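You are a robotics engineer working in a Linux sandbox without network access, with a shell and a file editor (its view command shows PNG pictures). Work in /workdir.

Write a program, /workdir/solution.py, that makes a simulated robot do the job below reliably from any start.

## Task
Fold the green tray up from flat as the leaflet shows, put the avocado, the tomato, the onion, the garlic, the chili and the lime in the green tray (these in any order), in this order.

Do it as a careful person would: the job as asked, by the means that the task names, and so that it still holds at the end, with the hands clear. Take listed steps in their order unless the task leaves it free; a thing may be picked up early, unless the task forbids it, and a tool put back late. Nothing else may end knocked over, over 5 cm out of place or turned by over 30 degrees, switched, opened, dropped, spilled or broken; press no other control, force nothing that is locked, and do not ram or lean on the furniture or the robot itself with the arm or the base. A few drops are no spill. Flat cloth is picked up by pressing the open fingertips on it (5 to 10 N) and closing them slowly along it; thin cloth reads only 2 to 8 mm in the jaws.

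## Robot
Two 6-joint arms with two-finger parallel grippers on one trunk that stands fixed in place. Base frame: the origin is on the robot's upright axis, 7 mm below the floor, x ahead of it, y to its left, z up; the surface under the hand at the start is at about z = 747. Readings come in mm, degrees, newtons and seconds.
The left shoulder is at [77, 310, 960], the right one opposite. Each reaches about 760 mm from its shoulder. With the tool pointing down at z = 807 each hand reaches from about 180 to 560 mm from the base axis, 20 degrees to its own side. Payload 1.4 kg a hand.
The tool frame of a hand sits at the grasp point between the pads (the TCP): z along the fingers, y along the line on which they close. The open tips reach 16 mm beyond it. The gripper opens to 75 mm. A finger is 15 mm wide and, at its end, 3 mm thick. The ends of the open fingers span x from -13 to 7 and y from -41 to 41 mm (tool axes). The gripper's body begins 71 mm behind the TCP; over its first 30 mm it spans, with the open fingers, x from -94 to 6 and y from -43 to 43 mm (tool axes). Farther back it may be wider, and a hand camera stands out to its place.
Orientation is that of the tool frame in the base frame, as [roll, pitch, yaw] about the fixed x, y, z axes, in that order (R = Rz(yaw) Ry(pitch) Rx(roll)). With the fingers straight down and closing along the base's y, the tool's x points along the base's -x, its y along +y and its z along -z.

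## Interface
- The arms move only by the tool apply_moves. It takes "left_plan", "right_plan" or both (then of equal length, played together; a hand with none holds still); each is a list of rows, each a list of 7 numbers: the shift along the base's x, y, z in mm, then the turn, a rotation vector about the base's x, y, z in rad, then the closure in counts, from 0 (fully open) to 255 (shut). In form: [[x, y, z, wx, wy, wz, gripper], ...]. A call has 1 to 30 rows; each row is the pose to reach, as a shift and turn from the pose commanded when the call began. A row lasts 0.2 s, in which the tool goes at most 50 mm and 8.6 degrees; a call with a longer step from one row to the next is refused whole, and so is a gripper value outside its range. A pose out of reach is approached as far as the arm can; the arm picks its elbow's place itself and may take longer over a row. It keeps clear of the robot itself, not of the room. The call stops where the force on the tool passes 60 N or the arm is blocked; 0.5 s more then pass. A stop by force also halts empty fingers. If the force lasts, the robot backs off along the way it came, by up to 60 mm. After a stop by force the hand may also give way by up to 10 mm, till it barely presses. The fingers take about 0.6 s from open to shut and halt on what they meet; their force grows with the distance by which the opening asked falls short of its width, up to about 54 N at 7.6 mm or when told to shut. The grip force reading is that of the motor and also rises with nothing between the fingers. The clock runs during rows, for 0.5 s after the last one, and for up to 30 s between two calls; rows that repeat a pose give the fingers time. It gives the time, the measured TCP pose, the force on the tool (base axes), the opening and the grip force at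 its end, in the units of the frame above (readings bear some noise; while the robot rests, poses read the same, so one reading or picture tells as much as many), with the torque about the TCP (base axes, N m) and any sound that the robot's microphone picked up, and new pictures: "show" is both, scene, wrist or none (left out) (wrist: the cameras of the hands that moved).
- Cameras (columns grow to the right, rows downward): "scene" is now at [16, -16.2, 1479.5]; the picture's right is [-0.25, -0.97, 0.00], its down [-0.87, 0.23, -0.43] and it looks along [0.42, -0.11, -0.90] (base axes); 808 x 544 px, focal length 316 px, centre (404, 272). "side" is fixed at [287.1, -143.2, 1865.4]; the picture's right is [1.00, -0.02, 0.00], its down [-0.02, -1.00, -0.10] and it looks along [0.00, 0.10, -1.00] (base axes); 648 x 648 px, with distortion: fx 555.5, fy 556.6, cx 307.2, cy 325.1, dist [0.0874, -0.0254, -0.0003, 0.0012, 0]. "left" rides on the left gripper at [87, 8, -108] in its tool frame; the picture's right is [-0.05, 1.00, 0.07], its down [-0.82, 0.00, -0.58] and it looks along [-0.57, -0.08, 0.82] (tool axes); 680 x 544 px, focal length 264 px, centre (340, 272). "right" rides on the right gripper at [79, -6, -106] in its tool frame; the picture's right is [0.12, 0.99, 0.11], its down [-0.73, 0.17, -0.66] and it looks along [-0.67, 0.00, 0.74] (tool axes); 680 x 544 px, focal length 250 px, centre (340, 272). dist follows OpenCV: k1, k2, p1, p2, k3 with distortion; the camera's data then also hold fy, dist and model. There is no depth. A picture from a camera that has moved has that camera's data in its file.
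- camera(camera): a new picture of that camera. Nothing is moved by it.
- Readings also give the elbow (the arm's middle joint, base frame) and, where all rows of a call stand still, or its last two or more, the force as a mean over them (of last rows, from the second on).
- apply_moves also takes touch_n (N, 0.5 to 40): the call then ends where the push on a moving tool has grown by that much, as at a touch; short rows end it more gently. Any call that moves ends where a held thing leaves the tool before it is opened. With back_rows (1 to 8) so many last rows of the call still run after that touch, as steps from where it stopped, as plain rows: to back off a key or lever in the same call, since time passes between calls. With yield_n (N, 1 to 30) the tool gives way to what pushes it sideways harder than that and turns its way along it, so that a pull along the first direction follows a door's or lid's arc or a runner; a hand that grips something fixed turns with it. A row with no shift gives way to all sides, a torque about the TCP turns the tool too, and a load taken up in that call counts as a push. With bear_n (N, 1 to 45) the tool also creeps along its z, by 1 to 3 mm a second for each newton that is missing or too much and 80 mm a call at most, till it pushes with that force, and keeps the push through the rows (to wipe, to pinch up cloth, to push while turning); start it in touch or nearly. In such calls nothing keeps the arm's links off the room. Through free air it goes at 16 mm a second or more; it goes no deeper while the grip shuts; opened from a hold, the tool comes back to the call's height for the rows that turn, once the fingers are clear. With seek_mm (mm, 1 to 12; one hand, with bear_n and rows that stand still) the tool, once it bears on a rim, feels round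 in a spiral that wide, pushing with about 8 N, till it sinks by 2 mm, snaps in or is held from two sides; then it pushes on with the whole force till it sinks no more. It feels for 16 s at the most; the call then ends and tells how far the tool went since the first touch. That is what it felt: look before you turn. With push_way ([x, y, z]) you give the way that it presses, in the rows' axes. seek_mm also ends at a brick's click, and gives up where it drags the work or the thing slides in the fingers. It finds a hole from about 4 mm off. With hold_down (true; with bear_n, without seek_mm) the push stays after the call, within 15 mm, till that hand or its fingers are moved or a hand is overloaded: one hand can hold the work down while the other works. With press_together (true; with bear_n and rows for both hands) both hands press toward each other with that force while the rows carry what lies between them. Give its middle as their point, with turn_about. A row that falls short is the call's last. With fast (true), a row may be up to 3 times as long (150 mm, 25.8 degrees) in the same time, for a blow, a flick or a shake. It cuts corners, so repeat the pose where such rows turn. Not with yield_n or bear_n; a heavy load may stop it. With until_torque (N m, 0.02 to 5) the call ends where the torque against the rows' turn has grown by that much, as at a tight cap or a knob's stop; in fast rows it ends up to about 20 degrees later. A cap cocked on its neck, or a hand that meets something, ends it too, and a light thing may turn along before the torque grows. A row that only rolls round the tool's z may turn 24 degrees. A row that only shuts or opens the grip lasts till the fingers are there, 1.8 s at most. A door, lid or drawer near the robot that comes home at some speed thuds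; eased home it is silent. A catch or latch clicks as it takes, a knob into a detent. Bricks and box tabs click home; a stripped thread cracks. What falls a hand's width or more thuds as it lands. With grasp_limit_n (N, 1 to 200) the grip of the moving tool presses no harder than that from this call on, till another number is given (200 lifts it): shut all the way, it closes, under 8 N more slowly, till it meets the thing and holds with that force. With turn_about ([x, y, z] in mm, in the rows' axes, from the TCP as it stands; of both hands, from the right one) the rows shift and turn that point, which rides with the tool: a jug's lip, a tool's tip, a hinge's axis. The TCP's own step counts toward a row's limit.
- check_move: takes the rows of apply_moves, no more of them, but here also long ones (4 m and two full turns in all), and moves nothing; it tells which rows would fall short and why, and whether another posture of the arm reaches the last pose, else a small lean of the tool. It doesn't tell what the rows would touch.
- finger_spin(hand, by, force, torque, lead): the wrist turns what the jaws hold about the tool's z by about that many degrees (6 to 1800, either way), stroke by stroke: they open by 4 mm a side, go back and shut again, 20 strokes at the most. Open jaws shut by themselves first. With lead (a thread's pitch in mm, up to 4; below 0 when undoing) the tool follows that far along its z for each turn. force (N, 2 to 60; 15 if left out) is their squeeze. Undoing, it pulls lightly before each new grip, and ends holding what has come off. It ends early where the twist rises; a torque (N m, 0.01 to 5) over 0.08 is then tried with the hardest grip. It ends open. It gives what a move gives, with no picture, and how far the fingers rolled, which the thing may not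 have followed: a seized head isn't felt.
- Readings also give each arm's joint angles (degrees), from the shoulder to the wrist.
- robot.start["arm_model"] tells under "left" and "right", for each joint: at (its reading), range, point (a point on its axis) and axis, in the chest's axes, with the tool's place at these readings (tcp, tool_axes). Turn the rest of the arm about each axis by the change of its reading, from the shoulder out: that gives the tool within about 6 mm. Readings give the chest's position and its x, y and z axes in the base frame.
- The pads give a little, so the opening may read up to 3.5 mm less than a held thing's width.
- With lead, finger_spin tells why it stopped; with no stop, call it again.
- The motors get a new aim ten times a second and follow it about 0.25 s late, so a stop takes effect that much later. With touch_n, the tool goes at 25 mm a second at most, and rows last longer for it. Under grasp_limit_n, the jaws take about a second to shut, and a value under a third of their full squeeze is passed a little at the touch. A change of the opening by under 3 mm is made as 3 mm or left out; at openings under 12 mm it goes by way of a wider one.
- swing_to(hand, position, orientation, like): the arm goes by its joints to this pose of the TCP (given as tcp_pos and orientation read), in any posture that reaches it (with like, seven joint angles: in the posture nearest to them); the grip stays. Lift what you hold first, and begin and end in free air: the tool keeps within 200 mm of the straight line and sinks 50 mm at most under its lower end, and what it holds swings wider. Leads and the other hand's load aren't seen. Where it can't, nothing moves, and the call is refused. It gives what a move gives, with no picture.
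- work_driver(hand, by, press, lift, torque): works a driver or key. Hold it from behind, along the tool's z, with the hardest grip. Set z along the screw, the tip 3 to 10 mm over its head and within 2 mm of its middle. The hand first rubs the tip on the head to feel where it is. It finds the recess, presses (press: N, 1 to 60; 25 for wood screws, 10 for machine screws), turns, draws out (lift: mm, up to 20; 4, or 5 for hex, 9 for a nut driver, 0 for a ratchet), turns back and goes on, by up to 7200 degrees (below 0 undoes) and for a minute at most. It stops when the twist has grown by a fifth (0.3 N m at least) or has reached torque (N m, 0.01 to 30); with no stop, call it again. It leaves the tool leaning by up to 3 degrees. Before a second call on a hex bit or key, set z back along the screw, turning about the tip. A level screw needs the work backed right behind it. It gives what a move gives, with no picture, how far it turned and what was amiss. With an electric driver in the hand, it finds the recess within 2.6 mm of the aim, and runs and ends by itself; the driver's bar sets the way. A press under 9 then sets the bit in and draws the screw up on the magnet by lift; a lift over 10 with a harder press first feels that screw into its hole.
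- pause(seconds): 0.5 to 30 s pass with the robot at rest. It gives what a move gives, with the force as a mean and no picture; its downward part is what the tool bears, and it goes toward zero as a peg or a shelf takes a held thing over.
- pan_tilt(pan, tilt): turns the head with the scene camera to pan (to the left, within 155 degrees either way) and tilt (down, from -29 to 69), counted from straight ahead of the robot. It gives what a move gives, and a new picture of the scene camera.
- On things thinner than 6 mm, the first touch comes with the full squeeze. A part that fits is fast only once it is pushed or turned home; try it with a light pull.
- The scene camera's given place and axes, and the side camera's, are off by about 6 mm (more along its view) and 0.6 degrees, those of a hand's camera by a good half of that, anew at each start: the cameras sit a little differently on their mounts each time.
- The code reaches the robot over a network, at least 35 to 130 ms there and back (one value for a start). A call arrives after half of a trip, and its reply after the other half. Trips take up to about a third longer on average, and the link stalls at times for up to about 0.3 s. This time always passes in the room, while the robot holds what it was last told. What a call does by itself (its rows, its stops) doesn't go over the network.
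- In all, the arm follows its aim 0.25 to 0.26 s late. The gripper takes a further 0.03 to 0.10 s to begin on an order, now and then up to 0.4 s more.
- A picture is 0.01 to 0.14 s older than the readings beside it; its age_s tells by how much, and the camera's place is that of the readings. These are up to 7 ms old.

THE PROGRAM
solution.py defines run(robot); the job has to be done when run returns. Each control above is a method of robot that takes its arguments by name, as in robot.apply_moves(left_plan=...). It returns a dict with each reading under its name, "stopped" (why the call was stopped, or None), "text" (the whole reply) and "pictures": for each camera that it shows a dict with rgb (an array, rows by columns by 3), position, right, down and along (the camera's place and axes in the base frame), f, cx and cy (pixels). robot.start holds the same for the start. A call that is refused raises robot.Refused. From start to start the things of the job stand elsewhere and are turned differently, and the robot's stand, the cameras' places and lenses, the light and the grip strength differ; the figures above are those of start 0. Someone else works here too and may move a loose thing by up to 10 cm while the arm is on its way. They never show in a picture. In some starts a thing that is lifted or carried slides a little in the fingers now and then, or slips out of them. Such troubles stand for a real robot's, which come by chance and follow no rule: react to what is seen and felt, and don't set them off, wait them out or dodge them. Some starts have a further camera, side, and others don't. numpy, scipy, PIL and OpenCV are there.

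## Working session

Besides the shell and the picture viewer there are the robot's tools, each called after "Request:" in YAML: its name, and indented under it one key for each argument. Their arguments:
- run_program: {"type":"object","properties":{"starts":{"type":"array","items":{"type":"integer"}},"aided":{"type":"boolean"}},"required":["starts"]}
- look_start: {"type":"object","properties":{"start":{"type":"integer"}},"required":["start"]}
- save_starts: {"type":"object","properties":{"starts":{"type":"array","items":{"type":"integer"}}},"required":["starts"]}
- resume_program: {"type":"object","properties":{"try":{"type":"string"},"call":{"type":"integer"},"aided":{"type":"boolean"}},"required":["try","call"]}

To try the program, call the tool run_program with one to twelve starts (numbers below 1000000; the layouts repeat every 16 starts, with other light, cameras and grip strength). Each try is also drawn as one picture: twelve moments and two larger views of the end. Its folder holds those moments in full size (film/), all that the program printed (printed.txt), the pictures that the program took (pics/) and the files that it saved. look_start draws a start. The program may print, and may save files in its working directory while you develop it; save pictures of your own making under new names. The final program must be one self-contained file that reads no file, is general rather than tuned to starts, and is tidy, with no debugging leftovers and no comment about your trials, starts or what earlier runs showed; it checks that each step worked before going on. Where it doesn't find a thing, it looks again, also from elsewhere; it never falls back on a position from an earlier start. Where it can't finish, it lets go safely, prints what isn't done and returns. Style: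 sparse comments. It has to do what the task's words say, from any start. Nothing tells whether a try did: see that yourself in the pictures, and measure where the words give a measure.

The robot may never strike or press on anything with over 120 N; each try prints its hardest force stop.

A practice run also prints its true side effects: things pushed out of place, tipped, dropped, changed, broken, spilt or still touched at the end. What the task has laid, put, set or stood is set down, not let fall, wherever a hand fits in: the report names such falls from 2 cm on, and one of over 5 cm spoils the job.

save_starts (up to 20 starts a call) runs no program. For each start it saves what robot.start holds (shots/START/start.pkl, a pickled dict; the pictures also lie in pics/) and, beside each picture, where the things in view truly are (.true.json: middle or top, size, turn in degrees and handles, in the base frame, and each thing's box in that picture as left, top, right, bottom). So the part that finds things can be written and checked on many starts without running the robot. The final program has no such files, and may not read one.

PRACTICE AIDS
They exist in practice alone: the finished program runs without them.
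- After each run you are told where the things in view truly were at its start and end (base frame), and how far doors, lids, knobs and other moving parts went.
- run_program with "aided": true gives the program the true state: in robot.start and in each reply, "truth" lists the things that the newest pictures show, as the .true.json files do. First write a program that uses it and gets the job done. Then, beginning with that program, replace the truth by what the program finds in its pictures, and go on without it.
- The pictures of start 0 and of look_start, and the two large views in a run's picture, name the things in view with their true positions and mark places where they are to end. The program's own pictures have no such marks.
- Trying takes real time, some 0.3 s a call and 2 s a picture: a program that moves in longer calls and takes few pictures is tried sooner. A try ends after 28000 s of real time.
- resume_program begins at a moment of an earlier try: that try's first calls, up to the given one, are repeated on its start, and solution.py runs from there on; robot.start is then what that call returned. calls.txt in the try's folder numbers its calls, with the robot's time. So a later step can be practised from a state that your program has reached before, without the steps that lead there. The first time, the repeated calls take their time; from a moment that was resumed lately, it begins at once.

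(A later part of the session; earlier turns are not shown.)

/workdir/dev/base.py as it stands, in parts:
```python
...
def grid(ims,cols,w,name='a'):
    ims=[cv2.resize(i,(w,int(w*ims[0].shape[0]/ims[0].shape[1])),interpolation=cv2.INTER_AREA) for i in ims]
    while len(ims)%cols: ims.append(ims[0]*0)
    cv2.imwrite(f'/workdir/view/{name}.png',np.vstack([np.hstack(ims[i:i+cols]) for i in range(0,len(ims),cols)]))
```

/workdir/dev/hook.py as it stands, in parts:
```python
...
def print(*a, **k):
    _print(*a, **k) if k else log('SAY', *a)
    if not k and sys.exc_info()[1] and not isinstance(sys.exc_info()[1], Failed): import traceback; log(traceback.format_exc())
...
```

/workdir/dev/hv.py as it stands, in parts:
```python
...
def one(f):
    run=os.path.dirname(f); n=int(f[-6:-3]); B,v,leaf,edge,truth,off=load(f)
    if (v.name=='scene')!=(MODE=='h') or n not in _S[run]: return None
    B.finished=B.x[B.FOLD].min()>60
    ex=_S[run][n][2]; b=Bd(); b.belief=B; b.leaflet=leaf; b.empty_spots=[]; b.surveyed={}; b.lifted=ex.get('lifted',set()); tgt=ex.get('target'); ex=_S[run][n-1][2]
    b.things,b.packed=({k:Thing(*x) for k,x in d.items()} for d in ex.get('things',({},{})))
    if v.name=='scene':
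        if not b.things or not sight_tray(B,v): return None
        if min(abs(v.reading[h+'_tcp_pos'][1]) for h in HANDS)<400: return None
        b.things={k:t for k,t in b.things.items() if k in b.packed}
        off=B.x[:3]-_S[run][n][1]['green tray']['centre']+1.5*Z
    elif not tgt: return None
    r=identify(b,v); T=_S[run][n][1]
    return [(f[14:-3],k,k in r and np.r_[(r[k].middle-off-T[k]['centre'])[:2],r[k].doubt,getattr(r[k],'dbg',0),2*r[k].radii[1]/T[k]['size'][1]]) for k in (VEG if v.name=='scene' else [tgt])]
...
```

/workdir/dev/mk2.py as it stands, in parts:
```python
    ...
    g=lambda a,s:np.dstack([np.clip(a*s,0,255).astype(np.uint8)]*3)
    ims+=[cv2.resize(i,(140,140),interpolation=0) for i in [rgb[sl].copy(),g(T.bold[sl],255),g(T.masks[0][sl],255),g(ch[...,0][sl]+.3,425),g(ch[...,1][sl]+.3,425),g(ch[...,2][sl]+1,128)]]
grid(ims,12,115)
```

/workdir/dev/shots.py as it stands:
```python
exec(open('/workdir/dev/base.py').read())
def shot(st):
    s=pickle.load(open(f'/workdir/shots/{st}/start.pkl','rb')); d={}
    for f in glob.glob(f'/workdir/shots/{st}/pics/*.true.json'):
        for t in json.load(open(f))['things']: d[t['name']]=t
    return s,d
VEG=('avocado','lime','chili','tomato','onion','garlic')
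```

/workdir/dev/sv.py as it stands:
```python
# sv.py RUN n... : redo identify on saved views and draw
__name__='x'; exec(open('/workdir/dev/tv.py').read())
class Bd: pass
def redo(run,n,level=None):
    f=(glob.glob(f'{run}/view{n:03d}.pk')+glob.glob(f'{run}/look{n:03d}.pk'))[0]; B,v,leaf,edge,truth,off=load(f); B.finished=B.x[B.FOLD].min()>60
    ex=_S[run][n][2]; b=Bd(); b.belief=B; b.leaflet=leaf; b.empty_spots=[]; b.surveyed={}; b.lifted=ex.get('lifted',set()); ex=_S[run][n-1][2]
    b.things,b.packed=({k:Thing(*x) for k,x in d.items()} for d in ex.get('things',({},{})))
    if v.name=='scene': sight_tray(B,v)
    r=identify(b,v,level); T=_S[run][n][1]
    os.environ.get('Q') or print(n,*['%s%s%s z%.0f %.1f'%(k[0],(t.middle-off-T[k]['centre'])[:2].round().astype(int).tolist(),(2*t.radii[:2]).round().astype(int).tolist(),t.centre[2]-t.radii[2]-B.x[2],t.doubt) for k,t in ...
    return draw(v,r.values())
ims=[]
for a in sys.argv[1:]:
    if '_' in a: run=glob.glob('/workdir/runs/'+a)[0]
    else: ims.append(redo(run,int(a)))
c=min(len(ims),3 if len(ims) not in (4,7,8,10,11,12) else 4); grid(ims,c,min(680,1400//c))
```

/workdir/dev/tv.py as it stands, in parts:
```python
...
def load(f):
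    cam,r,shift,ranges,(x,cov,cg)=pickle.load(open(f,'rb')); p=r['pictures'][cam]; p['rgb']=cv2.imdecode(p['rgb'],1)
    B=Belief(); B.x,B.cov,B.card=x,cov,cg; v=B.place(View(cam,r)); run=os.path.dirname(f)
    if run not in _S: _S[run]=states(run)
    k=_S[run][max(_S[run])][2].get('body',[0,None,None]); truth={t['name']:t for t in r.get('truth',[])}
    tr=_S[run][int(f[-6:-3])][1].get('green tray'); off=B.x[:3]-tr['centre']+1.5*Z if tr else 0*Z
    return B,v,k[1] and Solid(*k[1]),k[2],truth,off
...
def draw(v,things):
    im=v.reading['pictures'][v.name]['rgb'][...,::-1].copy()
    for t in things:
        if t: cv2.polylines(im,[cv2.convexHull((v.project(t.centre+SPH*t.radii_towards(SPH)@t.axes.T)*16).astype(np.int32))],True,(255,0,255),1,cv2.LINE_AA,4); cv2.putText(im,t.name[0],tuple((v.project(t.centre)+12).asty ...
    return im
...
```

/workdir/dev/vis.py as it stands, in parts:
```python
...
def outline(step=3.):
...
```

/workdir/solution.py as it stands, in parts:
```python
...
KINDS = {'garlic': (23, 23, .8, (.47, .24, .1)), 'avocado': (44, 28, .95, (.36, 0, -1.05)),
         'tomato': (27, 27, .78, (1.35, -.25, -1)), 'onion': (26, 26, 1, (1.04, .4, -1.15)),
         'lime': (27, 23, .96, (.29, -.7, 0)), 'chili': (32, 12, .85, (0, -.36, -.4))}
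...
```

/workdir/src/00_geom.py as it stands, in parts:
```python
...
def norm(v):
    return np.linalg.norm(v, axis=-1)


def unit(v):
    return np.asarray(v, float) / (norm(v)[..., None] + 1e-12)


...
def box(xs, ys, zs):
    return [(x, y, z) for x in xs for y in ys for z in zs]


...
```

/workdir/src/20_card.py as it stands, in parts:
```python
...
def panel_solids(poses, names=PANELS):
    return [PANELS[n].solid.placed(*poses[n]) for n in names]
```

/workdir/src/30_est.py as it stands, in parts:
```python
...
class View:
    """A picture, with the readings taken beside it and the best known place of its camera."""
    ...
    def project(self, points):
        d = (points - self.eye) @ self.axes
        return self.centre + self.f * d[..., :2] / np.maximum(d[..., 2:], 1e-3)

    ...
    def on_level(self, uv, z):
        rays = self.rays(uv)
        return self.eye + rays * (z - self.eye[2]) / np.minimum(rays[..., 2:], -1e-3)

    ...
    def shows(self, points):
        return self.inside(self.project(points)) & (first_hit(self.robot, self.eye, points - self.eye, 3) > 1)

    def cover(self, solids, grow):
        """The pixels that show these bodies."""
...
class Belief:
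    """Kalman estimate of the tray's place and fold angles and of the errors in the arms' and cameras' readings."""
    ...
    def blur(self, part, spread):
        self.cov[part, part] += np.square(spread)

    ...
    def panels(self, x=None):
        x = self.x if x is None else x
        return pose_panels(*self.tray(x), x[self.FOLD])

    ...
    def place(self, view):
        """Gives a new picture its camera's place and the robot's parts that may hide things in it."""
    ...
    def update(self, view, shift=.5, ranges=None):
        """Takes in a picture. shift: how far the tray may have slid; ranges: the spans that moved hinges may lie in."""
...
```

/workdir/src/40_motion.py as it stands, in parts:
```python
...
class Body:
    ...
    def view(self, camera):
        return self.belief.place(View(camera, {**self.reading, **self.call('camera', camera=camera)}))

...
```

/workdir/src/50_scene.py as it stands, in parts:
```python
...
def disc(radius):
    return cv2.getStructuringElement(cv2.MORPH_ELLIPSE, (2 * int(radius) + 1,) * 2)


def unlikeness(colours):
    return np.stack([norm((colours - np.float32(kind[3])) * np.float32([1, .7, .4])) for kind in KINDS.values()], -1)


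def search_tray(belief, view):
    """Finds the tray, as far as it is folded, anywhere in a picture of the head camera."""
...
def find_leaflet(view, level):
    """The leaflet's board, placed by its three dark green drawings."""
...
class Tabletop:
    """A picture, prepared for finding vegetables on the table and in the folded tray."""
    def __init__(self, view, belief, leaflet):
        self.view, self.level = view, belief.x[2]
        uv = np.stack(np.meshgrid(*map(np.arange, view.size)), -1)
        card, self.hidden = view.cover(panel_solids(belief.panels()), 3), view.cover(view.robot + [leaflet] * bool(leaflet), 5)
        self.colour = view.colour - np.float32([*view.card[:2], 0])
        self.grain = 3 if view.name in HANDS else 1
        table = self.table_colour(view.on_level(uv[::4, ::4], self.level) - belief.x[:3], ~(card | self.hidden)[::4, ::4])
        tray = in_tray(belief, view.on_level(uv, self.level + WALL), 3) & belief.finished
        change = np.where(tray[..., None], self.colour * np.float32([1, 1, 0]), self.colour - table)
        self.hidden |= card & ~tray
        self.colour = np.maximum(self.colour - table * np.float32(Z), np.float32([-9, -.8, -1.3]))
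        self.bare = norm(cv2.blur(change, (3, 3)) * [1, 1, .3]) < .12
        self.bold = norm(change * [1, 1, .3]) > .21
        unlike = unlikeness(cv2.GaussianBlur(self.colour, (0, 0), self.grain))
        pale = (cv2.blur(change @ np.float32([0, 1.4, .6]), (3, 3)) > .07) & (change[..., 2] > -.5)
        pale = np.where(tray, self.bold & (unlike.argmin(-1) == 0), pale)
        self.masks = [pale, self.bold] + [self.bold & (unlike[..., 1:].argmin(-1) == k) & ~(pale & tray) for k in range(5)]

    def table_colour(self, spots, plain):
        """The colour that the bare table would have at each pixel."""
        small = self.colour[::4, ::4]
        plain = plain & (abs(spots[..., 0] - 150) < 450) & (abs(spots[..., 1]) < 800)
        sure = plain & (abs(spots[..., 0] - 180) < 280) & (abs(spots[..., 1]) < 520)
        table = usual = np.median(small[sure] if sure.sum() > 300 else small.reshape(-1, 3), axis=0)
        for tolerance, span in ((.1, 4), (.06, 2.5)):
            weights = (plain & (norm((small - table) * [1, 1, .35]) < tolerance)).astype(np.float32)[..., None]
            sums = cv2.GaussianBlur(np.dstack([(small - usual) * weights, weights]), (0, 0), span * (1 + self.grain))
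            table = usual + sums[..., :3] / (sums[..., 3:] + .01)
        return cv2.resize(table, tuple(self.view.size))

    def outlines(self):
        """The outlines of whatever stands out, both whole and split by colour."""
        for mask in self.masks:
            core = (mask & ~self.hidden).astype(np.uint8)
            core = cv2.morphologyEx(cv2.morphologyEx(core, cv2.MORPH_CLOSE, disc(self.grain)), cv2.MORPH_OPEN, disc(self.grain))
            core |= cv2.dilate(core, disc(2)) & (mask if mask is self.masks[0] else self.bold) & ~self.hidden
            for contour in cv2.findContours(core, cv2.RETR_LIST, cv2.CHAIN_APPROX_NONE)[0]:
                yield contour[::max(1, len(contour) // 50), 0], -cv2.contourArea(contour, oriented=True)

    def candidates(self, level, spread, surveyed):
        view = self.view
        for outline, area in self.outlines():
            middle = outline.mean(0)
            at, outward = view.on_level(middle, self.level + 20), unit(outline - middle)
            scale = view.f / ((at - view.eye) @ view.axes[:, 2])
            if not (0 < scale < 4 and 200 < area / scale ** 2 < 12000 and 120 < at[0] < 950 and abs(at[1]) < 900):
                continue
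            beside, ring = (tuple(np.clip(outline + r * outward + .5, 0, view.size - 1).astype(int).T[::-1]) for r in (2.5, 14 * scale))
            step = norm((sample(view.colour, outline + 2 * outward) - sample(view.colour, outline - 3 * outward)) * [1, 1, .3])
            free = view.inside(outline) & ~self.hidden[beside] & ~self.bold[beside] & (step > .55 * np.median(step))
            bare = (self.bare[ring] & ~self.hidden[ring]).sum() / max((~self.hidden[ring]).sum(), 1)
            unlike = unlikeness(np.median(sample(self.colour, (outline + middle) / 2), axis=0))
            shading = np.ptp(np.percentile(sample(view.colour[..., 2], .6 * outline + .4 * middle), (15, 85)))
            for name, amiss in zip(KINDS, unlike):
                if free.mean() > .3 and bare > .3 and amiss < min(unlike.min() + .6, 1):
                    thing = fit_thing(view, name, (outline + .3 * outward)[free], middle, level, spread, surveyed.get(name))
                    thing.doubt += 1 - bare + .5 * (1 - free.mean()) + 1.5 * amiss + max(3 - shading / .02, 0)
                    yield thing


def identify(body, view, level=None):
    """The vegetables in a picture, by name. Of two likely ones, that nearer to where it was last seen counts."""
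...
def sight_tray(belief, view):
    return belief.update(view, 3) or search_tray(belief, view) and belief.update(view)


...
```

View /workdir/view/a.png

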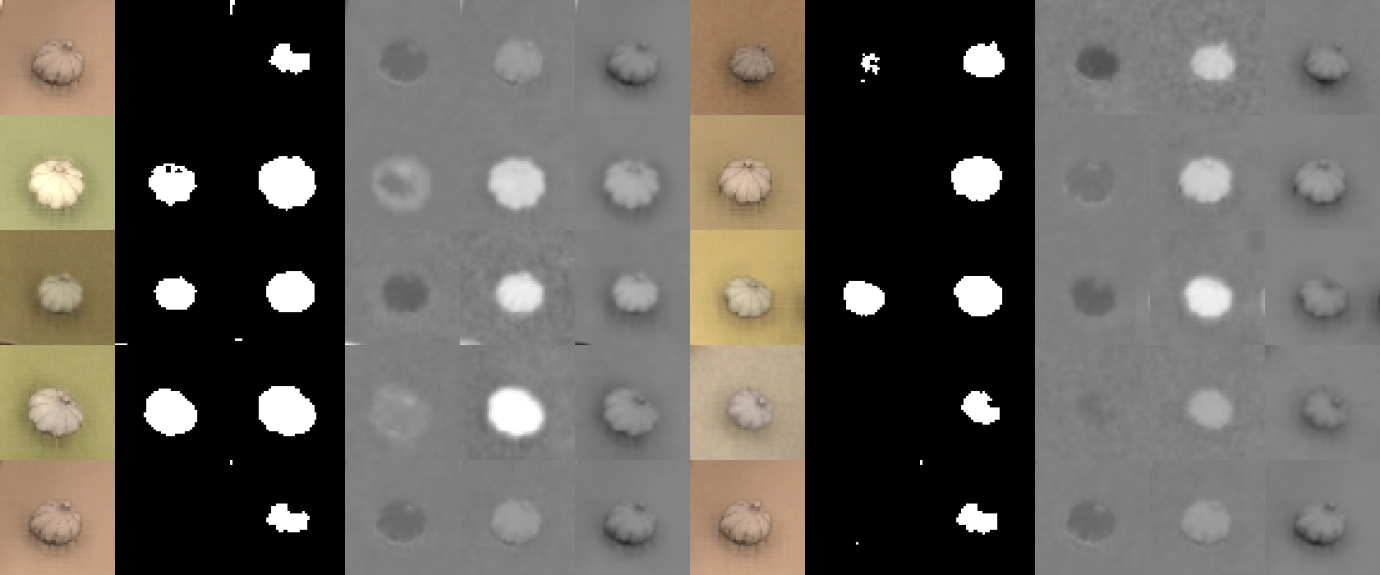

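```bash
cd /workdir && python3 - <<'EOF'
p='/workdir/src/50_scene.py'; s=open(p).read()
s=s.replace("""        self.masks = [pale, self.bold] + [self.bold & (unlike[..., 1:].argmin(-1) == k) & ~(pale & tray) for k in range(5)]
""","""        bluish = cv2.blur(change @ np.float32([-.4, 1, 0]), (2 + self.grain,) * 2) * ~tray
        self.faint = [pale, bluish > .05, bluish > .11]
        self.masks = [self.bold] + [self.bold & (unlike[..., 1:].argmin(-1) == k) & ~(pale & tray) for k in range(5)]
""")
s=s.replace("""        for mask in self.masks:
""","""        for mask, whole in [(mask, mask) for mask in self.faint] + [(mask, self.bold) for mask in self.masks]:
""")
s=s.replace("& (mask if mask is self.masks[0] else self.bold) & ~self.hidden","& whole & ~self.hidden")
s=s.replace("if free.mean() > .3 and bare > .3 and amiss","if free.mean() > .3 and bare > .3 and shading > .02 and amiss")
open(p,'w').write(s)
p='/workdir/dev/mk2.py'; s=open(p).read()
s=s.replace("T.masks[0]","T.faint[1]"); open(p,'w').write(s)
p='/workdir/dev/hv.py'; s=open(p).read()
s=s.replace("elif not tgt: return None","elif not tgt or '090_start1/' in f and n>500: return None"); open(p,'w').write(s)
EOF
cat dev/tscene.py | head -40; time python3 dev/hv.py h '090_*'; time python3 dev/hv.py w '090_*'
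```

```text
exec(open('/workdir/dev/shots.py').read())
def draw(v,B,leaf,edge,things):
    im=v.reading['pictures'][v.name]['rgb'][...,::-1].copy()
    if leaf: cv2.polylines(im,[cv2.convexHull(v.project(leaf.points).round().astype(np.int32))],True,(255,0,0),1)
    if edge: cv2.polylines(im,[v.project(np.array([edge[0]*edge[1]+k*np.cross(Z,edge[0])+B.x[2]*Z for k in(-500,500)])).round().astype(np.int32)],False,(0,0,255),1)
    S=unit(np.random.randn(600,3))
    for t in things:
        if t: cv2.polylines(im,[cv2.convexHull((v.project(t.centre+S*t.radii@t.axes.T)*16).astype(np.int32))],True,(255,0,255),1,cv2.LINE_AA,4); cv2.putText(im,t.name[0],tuple((v.project(t.centre)+12).astype(int).tolist()),0,.5,(255,255,0))
    return im
if __name__=='__main__':
  ims=[]; E={n:[] for n in VEG}; edges=[]
  for i in eval(sys.argv[1]):
    s,d=shot(i); B=Belief(); B.x[:3]=400,0,742; v=B.place(View('scene',s)); t=d['green tray']; t0=time.time(); msg=[]
    ok=search_tray(B,v); h=B.update(v); off=B.x[:3]-t['centre']+1.5*Z
    if not ok or norm(off[:2])>25: msg.append(('tray',ok,off,h))
    leaf=find_leaflet(v,B.x[2]); edge=find_table_edge(B,v); edges.append('%d:%d/%d'%(i,edge[1]-off[0],np.degrees(np.arcsin(edge[0][1]))))
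    T=Tabletop(v,B,leaf or LEAFLET); th={n:T.find(n) for n in VEG}
    for n,g in th.items():
        if n not in d: continue
        c=np.array(d[n]['centre']); vis=v.shows(c+np.array(box((-25,25),(-25,25),[0]))).all()
        if g and norm((g.centre-c-off)[:2])<35: E[n].append([*(g.centre-c-off)[:2],*(2*g.radii-d[n]['size'])[:2]])
        elif vis: msg.append((n,g and g.centre.round()))
    if msg: print(i,'' if leaf else 'noleaf',*msg); ims.append(draw(v,B,leaf,edge,th.values())[40:460,100:720])
  print('%.1fs'%(time.time()-t0),*edges[:32])
  for n in VEG: print(n,len(E[n]),np.mean(E[n],0),np.std(E[n],0),np.abs(E[n]).max(0))
  if ims: grid(ims[:9],3,500)
avocado 113 rms [4.2 2.9] doubt 0.9/1.6 dbg 0.000 0.000 size 0.949 0.037
lime 113 rms [2.5 1.8] doubt 0.6/1.5 dbg 0.000 0.000 size 1.048 0.027
chili 112 rms [4.6 3.9] doubt 1.1/2.0 dbg 0.000 0.000 size 0.906 0.033
tomato 113 rms [1.9 2.5] doubt 1.1/2.5 dbg 0.000 0.000 size 1.063 0.041
onion 113 rms [4.  1.5] doubt 0.9/1.9 dbg 0.000 0.000 size 0.994 0.047
garlic 113 rms [5.3 2.6] doubt 0.7/1.4 dbg 0.000 0.000 size 0.931 0.064
s12:541 c -;
avocado 36 rms [5.8 4.7] doubt 0.8/1.2 dbg 0.000 0.000 size 0.976 0.030
lime 24 rms [4.3 3.8] doubt 0.6/1.0 dbg 0.000 0.000 size 1.020 0.020
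chili 34 rms [7.6 4.5] doubt 1.3/1.7 dbg 0.000 0.000 size 0.917 0.042
tomato 27 rms [10.1  4.1] doubt 1.0/1.7 dbg 0.000 0.000 size 1.005 0.031
onion 25 rms [8.8 2.7] doubt 0.9/1.4 dbg 0.000 0.000 size 0.956 0.019
garlic 24 rms [6.5 5.3] doubt 0.5/1.1 dbg 0.000 0.000 size 0.953 0.016
s12:415 o -; s6:387 c 122,-106 d2.0 0.000; s6:514 c 688,98 d2.2 0.000; s6:530 c 73,-307 d2.3 0.000; s6:546 c 794,143 d2.1 0.000; s6:566 c 469,164 d2.5 0.000; s6:582 c 412,89 d2.2 0.000; s6:598 c -; s7:475 g -; s7:568 a -;
real	2m53.041s
user	5m34.939s
sys	0m5.939s

real	1m48.298s
user	3m22.895s
sys	0m10.101s
```

```bash
cd /workdir && cat > dev/ts2.py <<'EOF'
__name__='x'; exec(open('/workdir/dev/shots.py').read())
from multiprocessing import get_context
class Bd: pass
def one(i):
    s,d=shot(i); B=Belief(); v=B.place(View('scene',s)); t=d['green tray']; search_tray(B,v); B.update(v); off=B.x[:3]-t['centre']+1.5*Z
    b=Bd(); b.belief=B; b.leaflet=find_leaflet(v,B.x[2]); b.empty_spots=[]; b.surveyed={}; b.lifted=set(); b.things={}; b.packed={}; t0=time.process_time(); r=identify(b,v); out=[]
    for n in KINDS:
        if n in d and v.shows(np.array(d[n]['centre'])+off+np.array(box((-30,30),(-30,30),[0]))).all(): out.append((i,n,n in r and np.r_[(r[n].middle-d[n]['centre']-off)[:2],r[n].doubt,time.process_time()-t0]))
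    return out
sys.modules['x']=sys.modules['__main__']
with get_context('fork').Pool(2) as P: res=sum(P.map(one,eval(sys.argv[1])),[])
for k in KINDS:
    g=np.array([e for _,n,e in res if n==k and e is not False and norm(e[:2])<30]); print(k,len(g),np.sqrt((g[:,:2]**2).mean(0)),'doubt %.1f/%.1f t%.1f'%(g[:,2].mean(),g[:,2].max(),g[:,3].max()))
print([(i,n,e) for i,n,e in res if e is False or norm(e[:2])>=30])
EOF
ls shots | tr '\n' ' '; python3 dev/ts2.py 'range(32)'; python3 dev/sv.py 090_start7 475 568 090_start6 387 090_start5 453
```

```text
0 1 10 11 12 13 14 15 16 17 18 19 2 20 21 22 23 24 25 26 27 28 29 3 30 31 4 5 6 7 8 9 garlic 24 [3.7 2.2] doubt 0.5/1.4 t3.1
avocado 23 [3.7 3.5] doubt 0.7/1.0 t3.7
tomato 18 [3.1 1.4] doubt 1.1/1.6 t3.1
onion 22 [3.9 1.5] doubt 0.8/1.3 t3.1
lime 24 [3.  2.7] doubt 0.6/0.9 t3.7
chili 26 [4.6 3.5] doubt 0.9/1.4 t3.7
[(7, 'avocado', array([ -26.4, -552.8,    1. ,    2.2])), (13, 'garlic', array([-240.9, -365.6,    1.6,    2.1])), (21, 'garlic', array([-389.1,  753.9,    1. ,    1.9]))]
475 o[-3, 6][50, 51] z-1 1.3 t[-7, 5][54, 54] z-0 1.4
568
387 l[0, 0][55, 46] z1 0.4 a[11, -37][111, 55] z-4 0.8 o[8, -47][51, 52] z-19 1.0 t[-145, -106][50, 58] z-3 1.8 c[122, -106][101, 28] z111 2.0
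453 o[-15, 4][52, 52] z-2 1.0 t[-20, -1][54, 56] z3 1.4
```

```bash
cd /workdir && cp view/a.png view/b.png && cat > /tmp/t5.py <<'EOF'
__name__='x'; exec(open('/workdir/dev/tv.py').read()); exec(open('/workdir/dev/shots.py').read())
class Bd: pass
ims=[]
for i in eval(sys.argv[1]):
    s,d=shot(i); B=Belief(); v=B.place(View('scene',s)); t=d['green tray']; search_tray(B,v); B.update(v); off=B.x[:3]-t['centre']+1.5*Z
    b=Bd(); b.belief=B; b.leaflet=find_leaflet(v,B.x[2]); b.empty_spots=[]; b.surveyed={}; b.lifted=set(); b.things={}; b.packed={}; r=identify(b,v)
    print(i,[(t.name[0],t.middle[:2].round().astype(int).tolist(),round(float(t.doubt),1)) for t in Tabletop(v,B,b.leaflet).candidates(B.x[2],4,{}) if t.name in('garlic','avocado') and t.doubt<2.5],[d.get(k,{}).get('centre') for k in ('garlic','avocado')])
    ims.append(draw(v,r.values()))
grid(ims,3,466); a=cv2.imread('/workdir/view/a.png'); b=cv2.imread('/workdir/view/b.png'); cv2.imwrite('/workdir/view/a.png',np.vstack([a,b[:,:a.shape[1]]]))
EOF
python3 /tmp/t5.py '7,13,21'
```

```text
7 [('g', [381, -357], 0.5), ('a', [384, -361], 2.4), ('g', [379, -356], 0.9), ('a', [378, -345], 1.9), ('g', [643, -130], 1.5), ('a', [625, -125], 1.0), ('g', [380, -356], 0.5), ('a', [381, -360], 2.5), ('g', [637, -132], 1.3), ('a', [615, -124], 1.0), ('g', [380, -357], 1.0), ('g', [593, 292], 2.0), ('a', [598, 294], 1.9), ('a', [652, 431], 1.0), ('g', [640, -134], 1.5), ('a', [611, -143], 1.3), ('g', [380, -357], 1.0), ('a', [652, 431], 1.0), ('g', [640, -134], 1.5), ('a', [611, -143], 1.3), ('g', [593, 292], 2.0), ('a', [598, 294], 1.9)] [[367.0, -357.0, 762.0], [633.0, 425.0, 768.0]]
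13 [('g', [546, -365], 2.1), ('a', [560, -388], 2.3), ('g', [302, -727], 1.6), ('a', [315, -744], 1.9), ('g', [296, 531], 2.4), ('a', [575, 394], 0.9), ('g', [296, 530], 2.0), ('a', [313, 526], 1.5), ('g', [309, 544], 2.0), ('a', [290, 552], 1.4), ('a', [302, 625], 1.6), ('a', [575, 394], 0.9), ('g', [632, -232], 1.8), ('a', [599, -228], 1.7), ('a', [302, 502], 2.2)] [[535.0, -364.0, 753.0], [565.0, 387.0, 757.0]]
21 [('g', [171, 476], 1.0), ('a', [155, 487], 1.7), ('g', [563, -279], 1.2), ('g', [576, -282], 1.4), ('a', [511, -263], 1.7), ('a', [287, 439], 0.5), ('a', [287, 439], 0.5), ('a', [318, 642], 2.2)] [[543.0, -276.0, 759.0], [274.0, 443.0, 765.0]]
```

View /workdir/view/a.png

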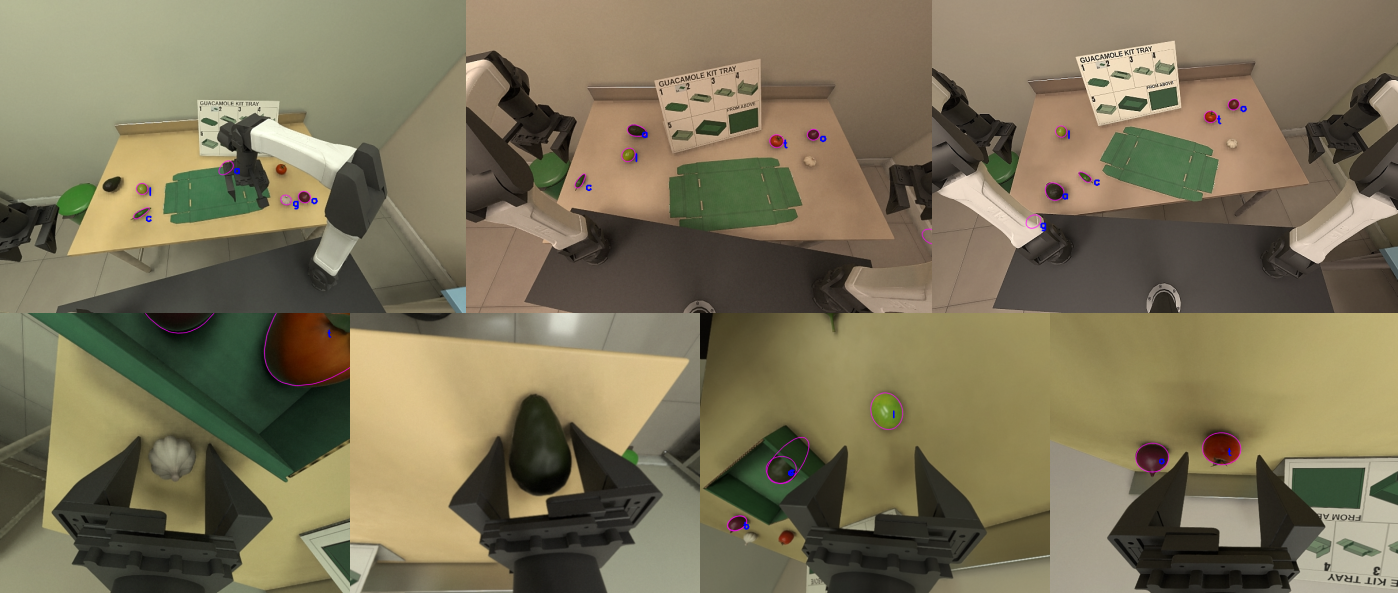

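```bash
cd /workdir && cat > /tmp/t6.py <<'EOF'
__name__='x'; exec(open('/workdir/dev/tv.py').read()); exec(open('/workdir/dev/shots.py').read())
ims=[]; P=[]; out=[]
for i in range(32):
    s,d=shot(i); P+=[d[k]['centre'][:2] for k in KINDS if k in d]
    if 'garlic' not in d: continue
    B=Belief(); v=B.place(View('scene',s)); t=d['green tray']; search_tray(B,v); B.update(v); off=B.x[:3]-t['centre']+1.5*Z
    g0=np.array(d['garlic']['centre'])+off
    if not v.shows(g0+np.array(box((-30,30),(-30,30),[0]))).all(): continue
    T=Tabletop(v,B,find_leaflet(v,B.x[2])); c=v.project(g0).astype(int); h=24; sl=np.s_[c[1]-h:c[1]+h,c[0]-h:c[0]+h]
    uv=np.stack(np.meshgrid(*map(np.arange, v.size)), -1); card=v.cover(panel_solids(B.panels()),3)
    col=v.colour-np.float32([*v.card[:2],0]); T.colour=col
    table=T.table_colour(v.on_level(uv[::4,::4],T.level)-B.x[:3],~(card|T.hidden)[::4,::4]); ch=col-table
    m=ch[c[1]-3:c[1]+4,c[0]-3:c[0]+4].mean((0,1)); out.append('%d:%d,%d,%d'%(i,*(100*m)))
    g=lambda a,s:np.dstack([np.clip(a*s,0,255).astype(np.uint8)]*3); rgb=s['pictures']['scene']['rgb'][...,::-1]
    if m[1]-.4*m[0]<.1: ims+=[cv2.resize(i,(140,140),interpolation=0) for i in [rgb[sl].copy(),g(T.faint[0][sl],255),g(T.faint[1][sl],255),g(ch[...,0][sl]+.15,850),g(ch[...,1][sl]+.15,850),g(ch[...,2][sl]+.5,256)]]
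print(*out); P=np.array(P); print(P.min(0),P.max(0)); grid(ims,12,115)
EOF
python3 /tmp/t6.py
```

```text
0:1,37,0 1:-4,6,7 2:-5,4,32 4:8,20,17 5:-1,17,9 6:-6,25,35 7:-5,24,-3 8:4,31,11 10:4,18,17 13:-3,1,19 14:-1,17,16 15:-5,14,2 16:-9,23,9 17:-8,2,38 18:-5,16,43 20:0,34,24 21:-7,1,22 22:2,21,7 24:4,22,6 25:-5,18,31 26:-7,12,5 27:-11,14,10 28:0,7,0 29:-7,10,12 30:4,14,5 31:4,19,23
[ 215. -574.] [785. 551.]
```

View /workdir/view/a.png

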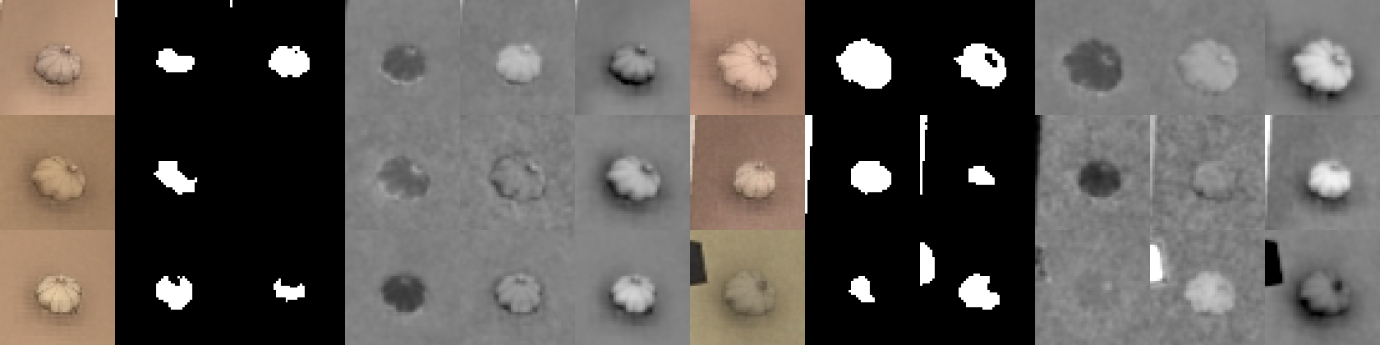

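```bash
cd /workdir && python3 - <<'EOF'
p='/workdir/src/50_scene.py'; s=open(p).read()
s=s.replace("""        self.bare = norm(cv2.blur(change, (3, 3)) * [1, 1, .3]) < .12
""","""        detail = blur(abs(blur(view.colour[..., 2], .4 * self.grain) - blur(view.colour[..., 2], 1 + .5 * self.grain)), self.grain)
        rough = (detail > .004 + 2.2 * np.median(detail[~self.hidden])) & ~tray
        self.bare = (norm(blur(change, 1) * [1, 1, .15]) < .12) & ~rough
""")
s=s.replace("unlikeness(cv2.GaussianBlur(self.colour, (0, 0), self.grain))","unlikeness(blur(self.colour, self.grain))")
s=s.replace("(cv2.blur(change @ np.float32([0, 1.4, .6]), (3, 3)) > .07)","(blur(change @ np.float32([0, 1.4, .6]), .8) > .07)")
s=s.replace("""        bluish = cv2.blur(change @ np.float32([-.4, 1, 0]), (2 + self.grain,) * 2) * ~tray
        self.faint = [pale, bluish > .05, bluish > .11]
""","""        bluish = blur(change @ np.float32([-.8, 1, 0]), .6 + .4 * self.grain) * ~tray
        ribbed = cv2.erode(cv2.dilate((rough & ~self.hidden).astype(np.uint8), disc(2 * self.grain)), disc(3 * self.grain + 1)) > 0
        self.faint = [pale, bluish > .04, bluish > .1, ribbed]
""")
s=s.replace("sums = cv2.GaussianBlur(np.dstack([(small - usual) * weights, weights]), (0, 0), span * (1 + self.grain))","sums = blur(np.dstack([(small - usual) * weights, weights]), span * (1 + self.grain))")
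s=s.replace("""def unlikeness(""","""def blur(image, sigma):
    return cv2.GaussianBlur(image, (0, 0), sigma)


def unlikeness(""")
s=s.replace("120 < at[0] < 950 and abs(at[1]) < 900","175 < at[0] < 950 and abs(at[1]) < 700")
open(p,'w').write(s)
p='/workdir/dev/ts2.py'; s=open(p).read()
s=s.replace("r=identify(b,v); out=[]","r=identify(b,v); out=[]; C=list(Tabletop(v,B,b.leaflet).candidates(B.x[2],4,{})); C=[c for c in C if min(norm(c.middle-off-d[k]['centre']) for k in KINDS if k in d)>40 and b.leaflet]")
s=s.replace("time.process_time()-t0]))","(time.process_time()-t0)/2,min([c.doubt for c in C if c.name==n],default=4)-r[n].doubt]))").replace("g[:,3].max()))","g[:,3].max()),'margins',np.sort(g[:,4])[:6])")
open(p,'w').write(s)
EOF
sed -i 's/g(T.faint\[0\]\[sl\],255),g(T.faint\[1\]\[sl\],255),g(ch\[...,0\]\[sl\]+.15,850),g(ch\[...,1\]\[sl\]+.15,850)/g(T.faint[0][sl],255),g(T.faint[1][sl],255),g(T.faint[3][sl],255),g(T.bare[sl],255)/' /tmp/t6.py; python3 /tmp/t6.py >/dev/null; python3 dev/ts2.py 'range(32)'
```

```text
garlic 26 [4.6 2.2] doubt 0.6/1.1 t2.9 margins [0.4 0.6 0.7 0.9 0.9 1. ]
avocado 19 [4.7 2.5] doubt 0.9/1.4 t2.9 margins [0.3 0.3 0.4 0.5 0.6 0.7]
tomato 18 [3.1 1.4] doubt 1.2/1.9 t2.9 margins [2.1 2.2 2.2 2.5 2.6 2.6]
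onion 22 [4.8 2.2] doubt 0.9/1.3 t2.9 margins [0.9 1.  1.1 1.1 1.2 1.6]
lime 24 [2.9 2.7] doubt 0.7/1.1 t2.9 margins [1.3 1.5 1.5 1.6 1.7 1.7]
chili 22 [4.8 3.4] doubt 1.2/1.5 t2.9 margins [0.3 0.4 0.8 1.  1.2 1.3]
[(7, 'avocado', array([-191.2, -145.9,    1.5,    1.5,    2.5])), (7, 'chili', array([ -0.2, -98. ,   1.8,   1.5,   2.2])), (23, 'avocado', array([-193.4, -151.8,    1.5,    1.6,    2.5])), (23, 'chili', array([132. ,  20.6,   1.9,   1.6,   2.1])), (25, 'avocado', array([-182.5,  -63.9,    1.3,    2.2,    0.6])), (25, 'chili', array([104.3, 214.9,   2. ,   2.2,   0.1])), (26, 'avocado', False), (27, 'avocado', array([ -34.1, -217.7,    1.8,    1. ,    2.2])), (27, 'chili', False)]
```

View /workdir/view/a.png

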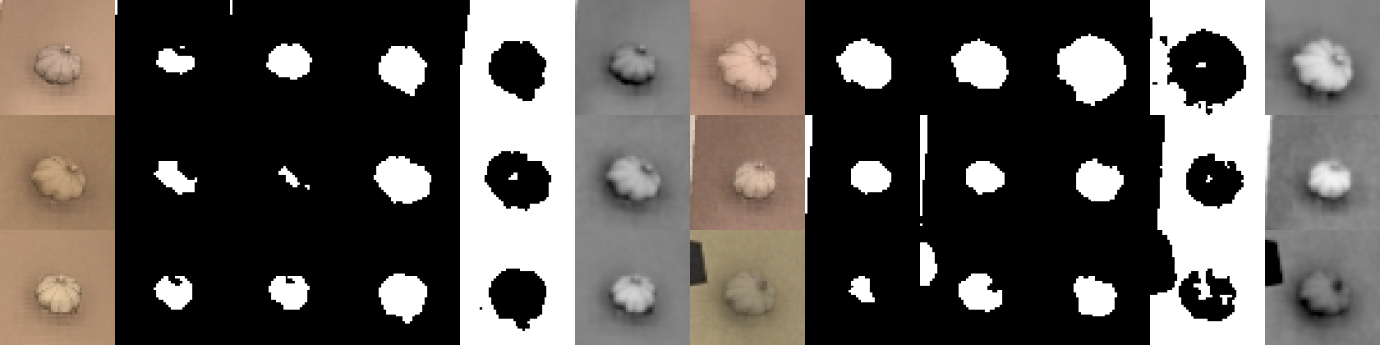

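```bash
cd /workdir && python3 - <<'EOF'
import cv2,numpy as np
m=np.zeros((50,50),np.uint8); cv2.circle(m,(25,25),15,1,-1); c=cv2.findContours(m,cv2.RETR_LIST,cv2.CHAIN_APPROX_NONE)[0][0][:,0]
t=np.roll(c,2,0)-np.roll(c,-2,0); print(((t[:,::-1]*[1,-1])*(c-25)).sum(1).mean())
p='/workdir/src/50_scene.py'; s=open(p).read()
s=s.replace("""            middle = outline.mean(0)
            at, outward = view.on_level(middle, self.level + 20), unit(outline - middle)
""","""            middle, outward = outline.mean(0), unit(np.roll(outline, 2, 0) - np.roll(outline, -2, 0))[:, ::-1] * [1, -1]
            at = view.on_level(middle, self.level + 20)
""")
s=s.replace("for r in (2.5, 14 * scale))","for r in (2.5, 4 + 12 * scale))")
open(p,'w').write(s)
EOF
python3 dev/ts2.py 'range(32)'; python3 dev/hv.py h '090_*'; python3 dev/hv.py w '090_*'
```

```text
63.23809523809524
garlic 26 [4.2 1.7] doubt 0.5/1.0 t4.4 margins [0.3 0.4 0.6 0.7 0.7 0.7]
avocado 23 [3.7 3.4] doubt 0.7/1.4 t4.4 margins [0.1 0.2 0.3 0.3 0.4 0.5]
tomato 18 [3.1 1.5] doubt 1.1/1.7 t4.4 margins [1.7 2.1 2.3 2.6 2.6 2.7]
onion 22 [4.4 2.1] doubt 0.8/1.3 t4.4 margins [0.9 0.9 1.  1.  1.1 1.2]
lime 24 [3.  2.7] doubt 0.6/0.9 t4.4 margins [0.9 1.  1.2 1.2 1.3 1.3]
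chili 26 [4.9 3.9] doubt 0.9/1.4 t4.4 margins [0.4 0.4 0.6 0.6 0.6 0.7]
[(7, 'avocado', array([ -32.2, -550. ,    1. ,    2.5,    3. ]))]
avocado 110 rms [4.  2.9] doubt 0.9/1.9 dbg 0.000 0.000 size 0.958 0.057
lime 113 rms [2.5 1.8] doubt 0.7/1.7 dbg 0.000 0.000 size 1.048 0.028
chili 112 rms [4.6 3.9] doubt 1.1/2.2 dbg 0.000 0.000 size 0.911 0.032
tomato 113 rms [1.9 2.5] doubt 1.2/2.7 dbg 0.000 0.000 size 1.063 0.041
onion 113 rms [4.  1.8] doubt 0.9/2.0 dbg 0.000 0.000 size 1.008 0.056
garlic 113 rms [4.6 2.6] doubt 0.6/1.0 dbg 0.000 0.000 size 0.956 0.042
s12:541 c -; s7:053 a -165,-683 d1.2 0.000; s7:067 a -182,-678 d1.1 0.000; s7:103 a -339,-716 d1.3 0.000;
Still running in the background as job /tmp/bash_jobs.1000/bfc913bc0593 (pid 13975).
```

```bash
cd /workdir && sleep 20; tail -7 /tmp/bash_jobs.1000/bfc913bc0593/stdout; python3 dev/sv.py 090_start7 53 103
```

```text
avocado 37 rms [5.7 4.4] doubt 0.8/1.1 dbg 0.000 0.000 size 0.979 0.037
lime 24 rms [4.3 3.8] doubt 0.6/0.9 dbg 0.000 0.000 size 1.020 0.019
chili 35 rms [8.  4.9] doubt 1.3/2.1 dbg 0.000 0.000 size 0.917 0.049
tomato 26 rms [9.7 4.2] doubt 1.0/1.7 dbg 0.000 0.000 size 1.012 0.033
onion 25 rms [9.1 2.8] doubt 0.9/1.4 dbg 0.000 0.000 size 0.975 0.039
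garlic 25 rms [6.6 5.5] doubt 0.5/0.9 dbg 0.000 0.000 size 0.957 0.016
s12:415 o -; s5:431 t 31,-89 d1.7 0.000; s6:514 c 690,99 d2.1 0.000; s6:530 c 79,-322 d2.3 0.000; s6:546 c 672,131 d2.0 0.000; s6:566 c 585,132 d2.3 0.000; s6:582 c 384,98 d2.3 0.000; s6:598 c -;
53 g[-6, 1][47, 48] z0 0.7 l[4, 3][58, 48] z0 0.7 o[-8, 2][49, 50] z-0 0.8 c[4, 0][95, 26] z0 1.2 t[-3, -4][60, 57] z0 1.4 a[4, 3][115, 60] z0 1.4
103 g[-5, 2][48, 48] z0 0.6 l[7, 5][58, 48] z0 0.8 o[-6, 1][51, 49] z-0 0.8 c[6, 2][96, 26] z0 1.2 t[-1, -4][60, 58] z0 1.4 a[7, 5][115, 60] z0 1.4
```

```bash
cd /workdir && cat > dev/cands.py <<'EOF'
# cands.py RUN n kind ... : all candidates of a kind, over the hidden mask
__name__='x'; exec(open('/workdir/dev/tv.py').read())
ims=[]; args=sys.argv[1:]
while args:
    a=args.pop(0)
    if '_' in a: run=glob.glob('/workdir/runs/'+a)[0]; continue
    n=int(a); name=args.pop(0)
    B,v,leaf,edge,truth,off=load(f'{run}/view{n:03d}.pk'); B.finished=B.x[B.FOLD].min()>60
    if v.name=='scene': sight_tray(B,v)
    T=Tabletop(v,B,leaf); C=[c for c in T.candidates(B.x[2],4,{}) if c.name==name and c.doubt<2.2]
    print(n,*sorted({'%.1f%s'%(c.doubt,c.middle[:2].round().astype(int).tolist()) for c in C}))
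    im=draw(v,C); im[T.hidden,2]=im[T.hidden,2]//2+100; im[T.bare,0]=im[T.bare,0]//2+110; ims.append(im)
grid(ims,2,700)
EOF
python3 dev/cands.py 090_start7 53 avocado 090_start5 431 tomato
```

```text
53 1.2[439, 144] 1.2[474, -260] 1.4[647, 426] 1.5[408, -294] 1.5[451, 273] 1.7[590, 289] 1.9[591, 289] 2.1[344, -677] 2.1[372, -360]
431 1.3[754, -303] 1.4[719, -280] 1.4[752, -301] 1.6[669, -187] 1.6[670, -187] 2.0[653, -183]
```

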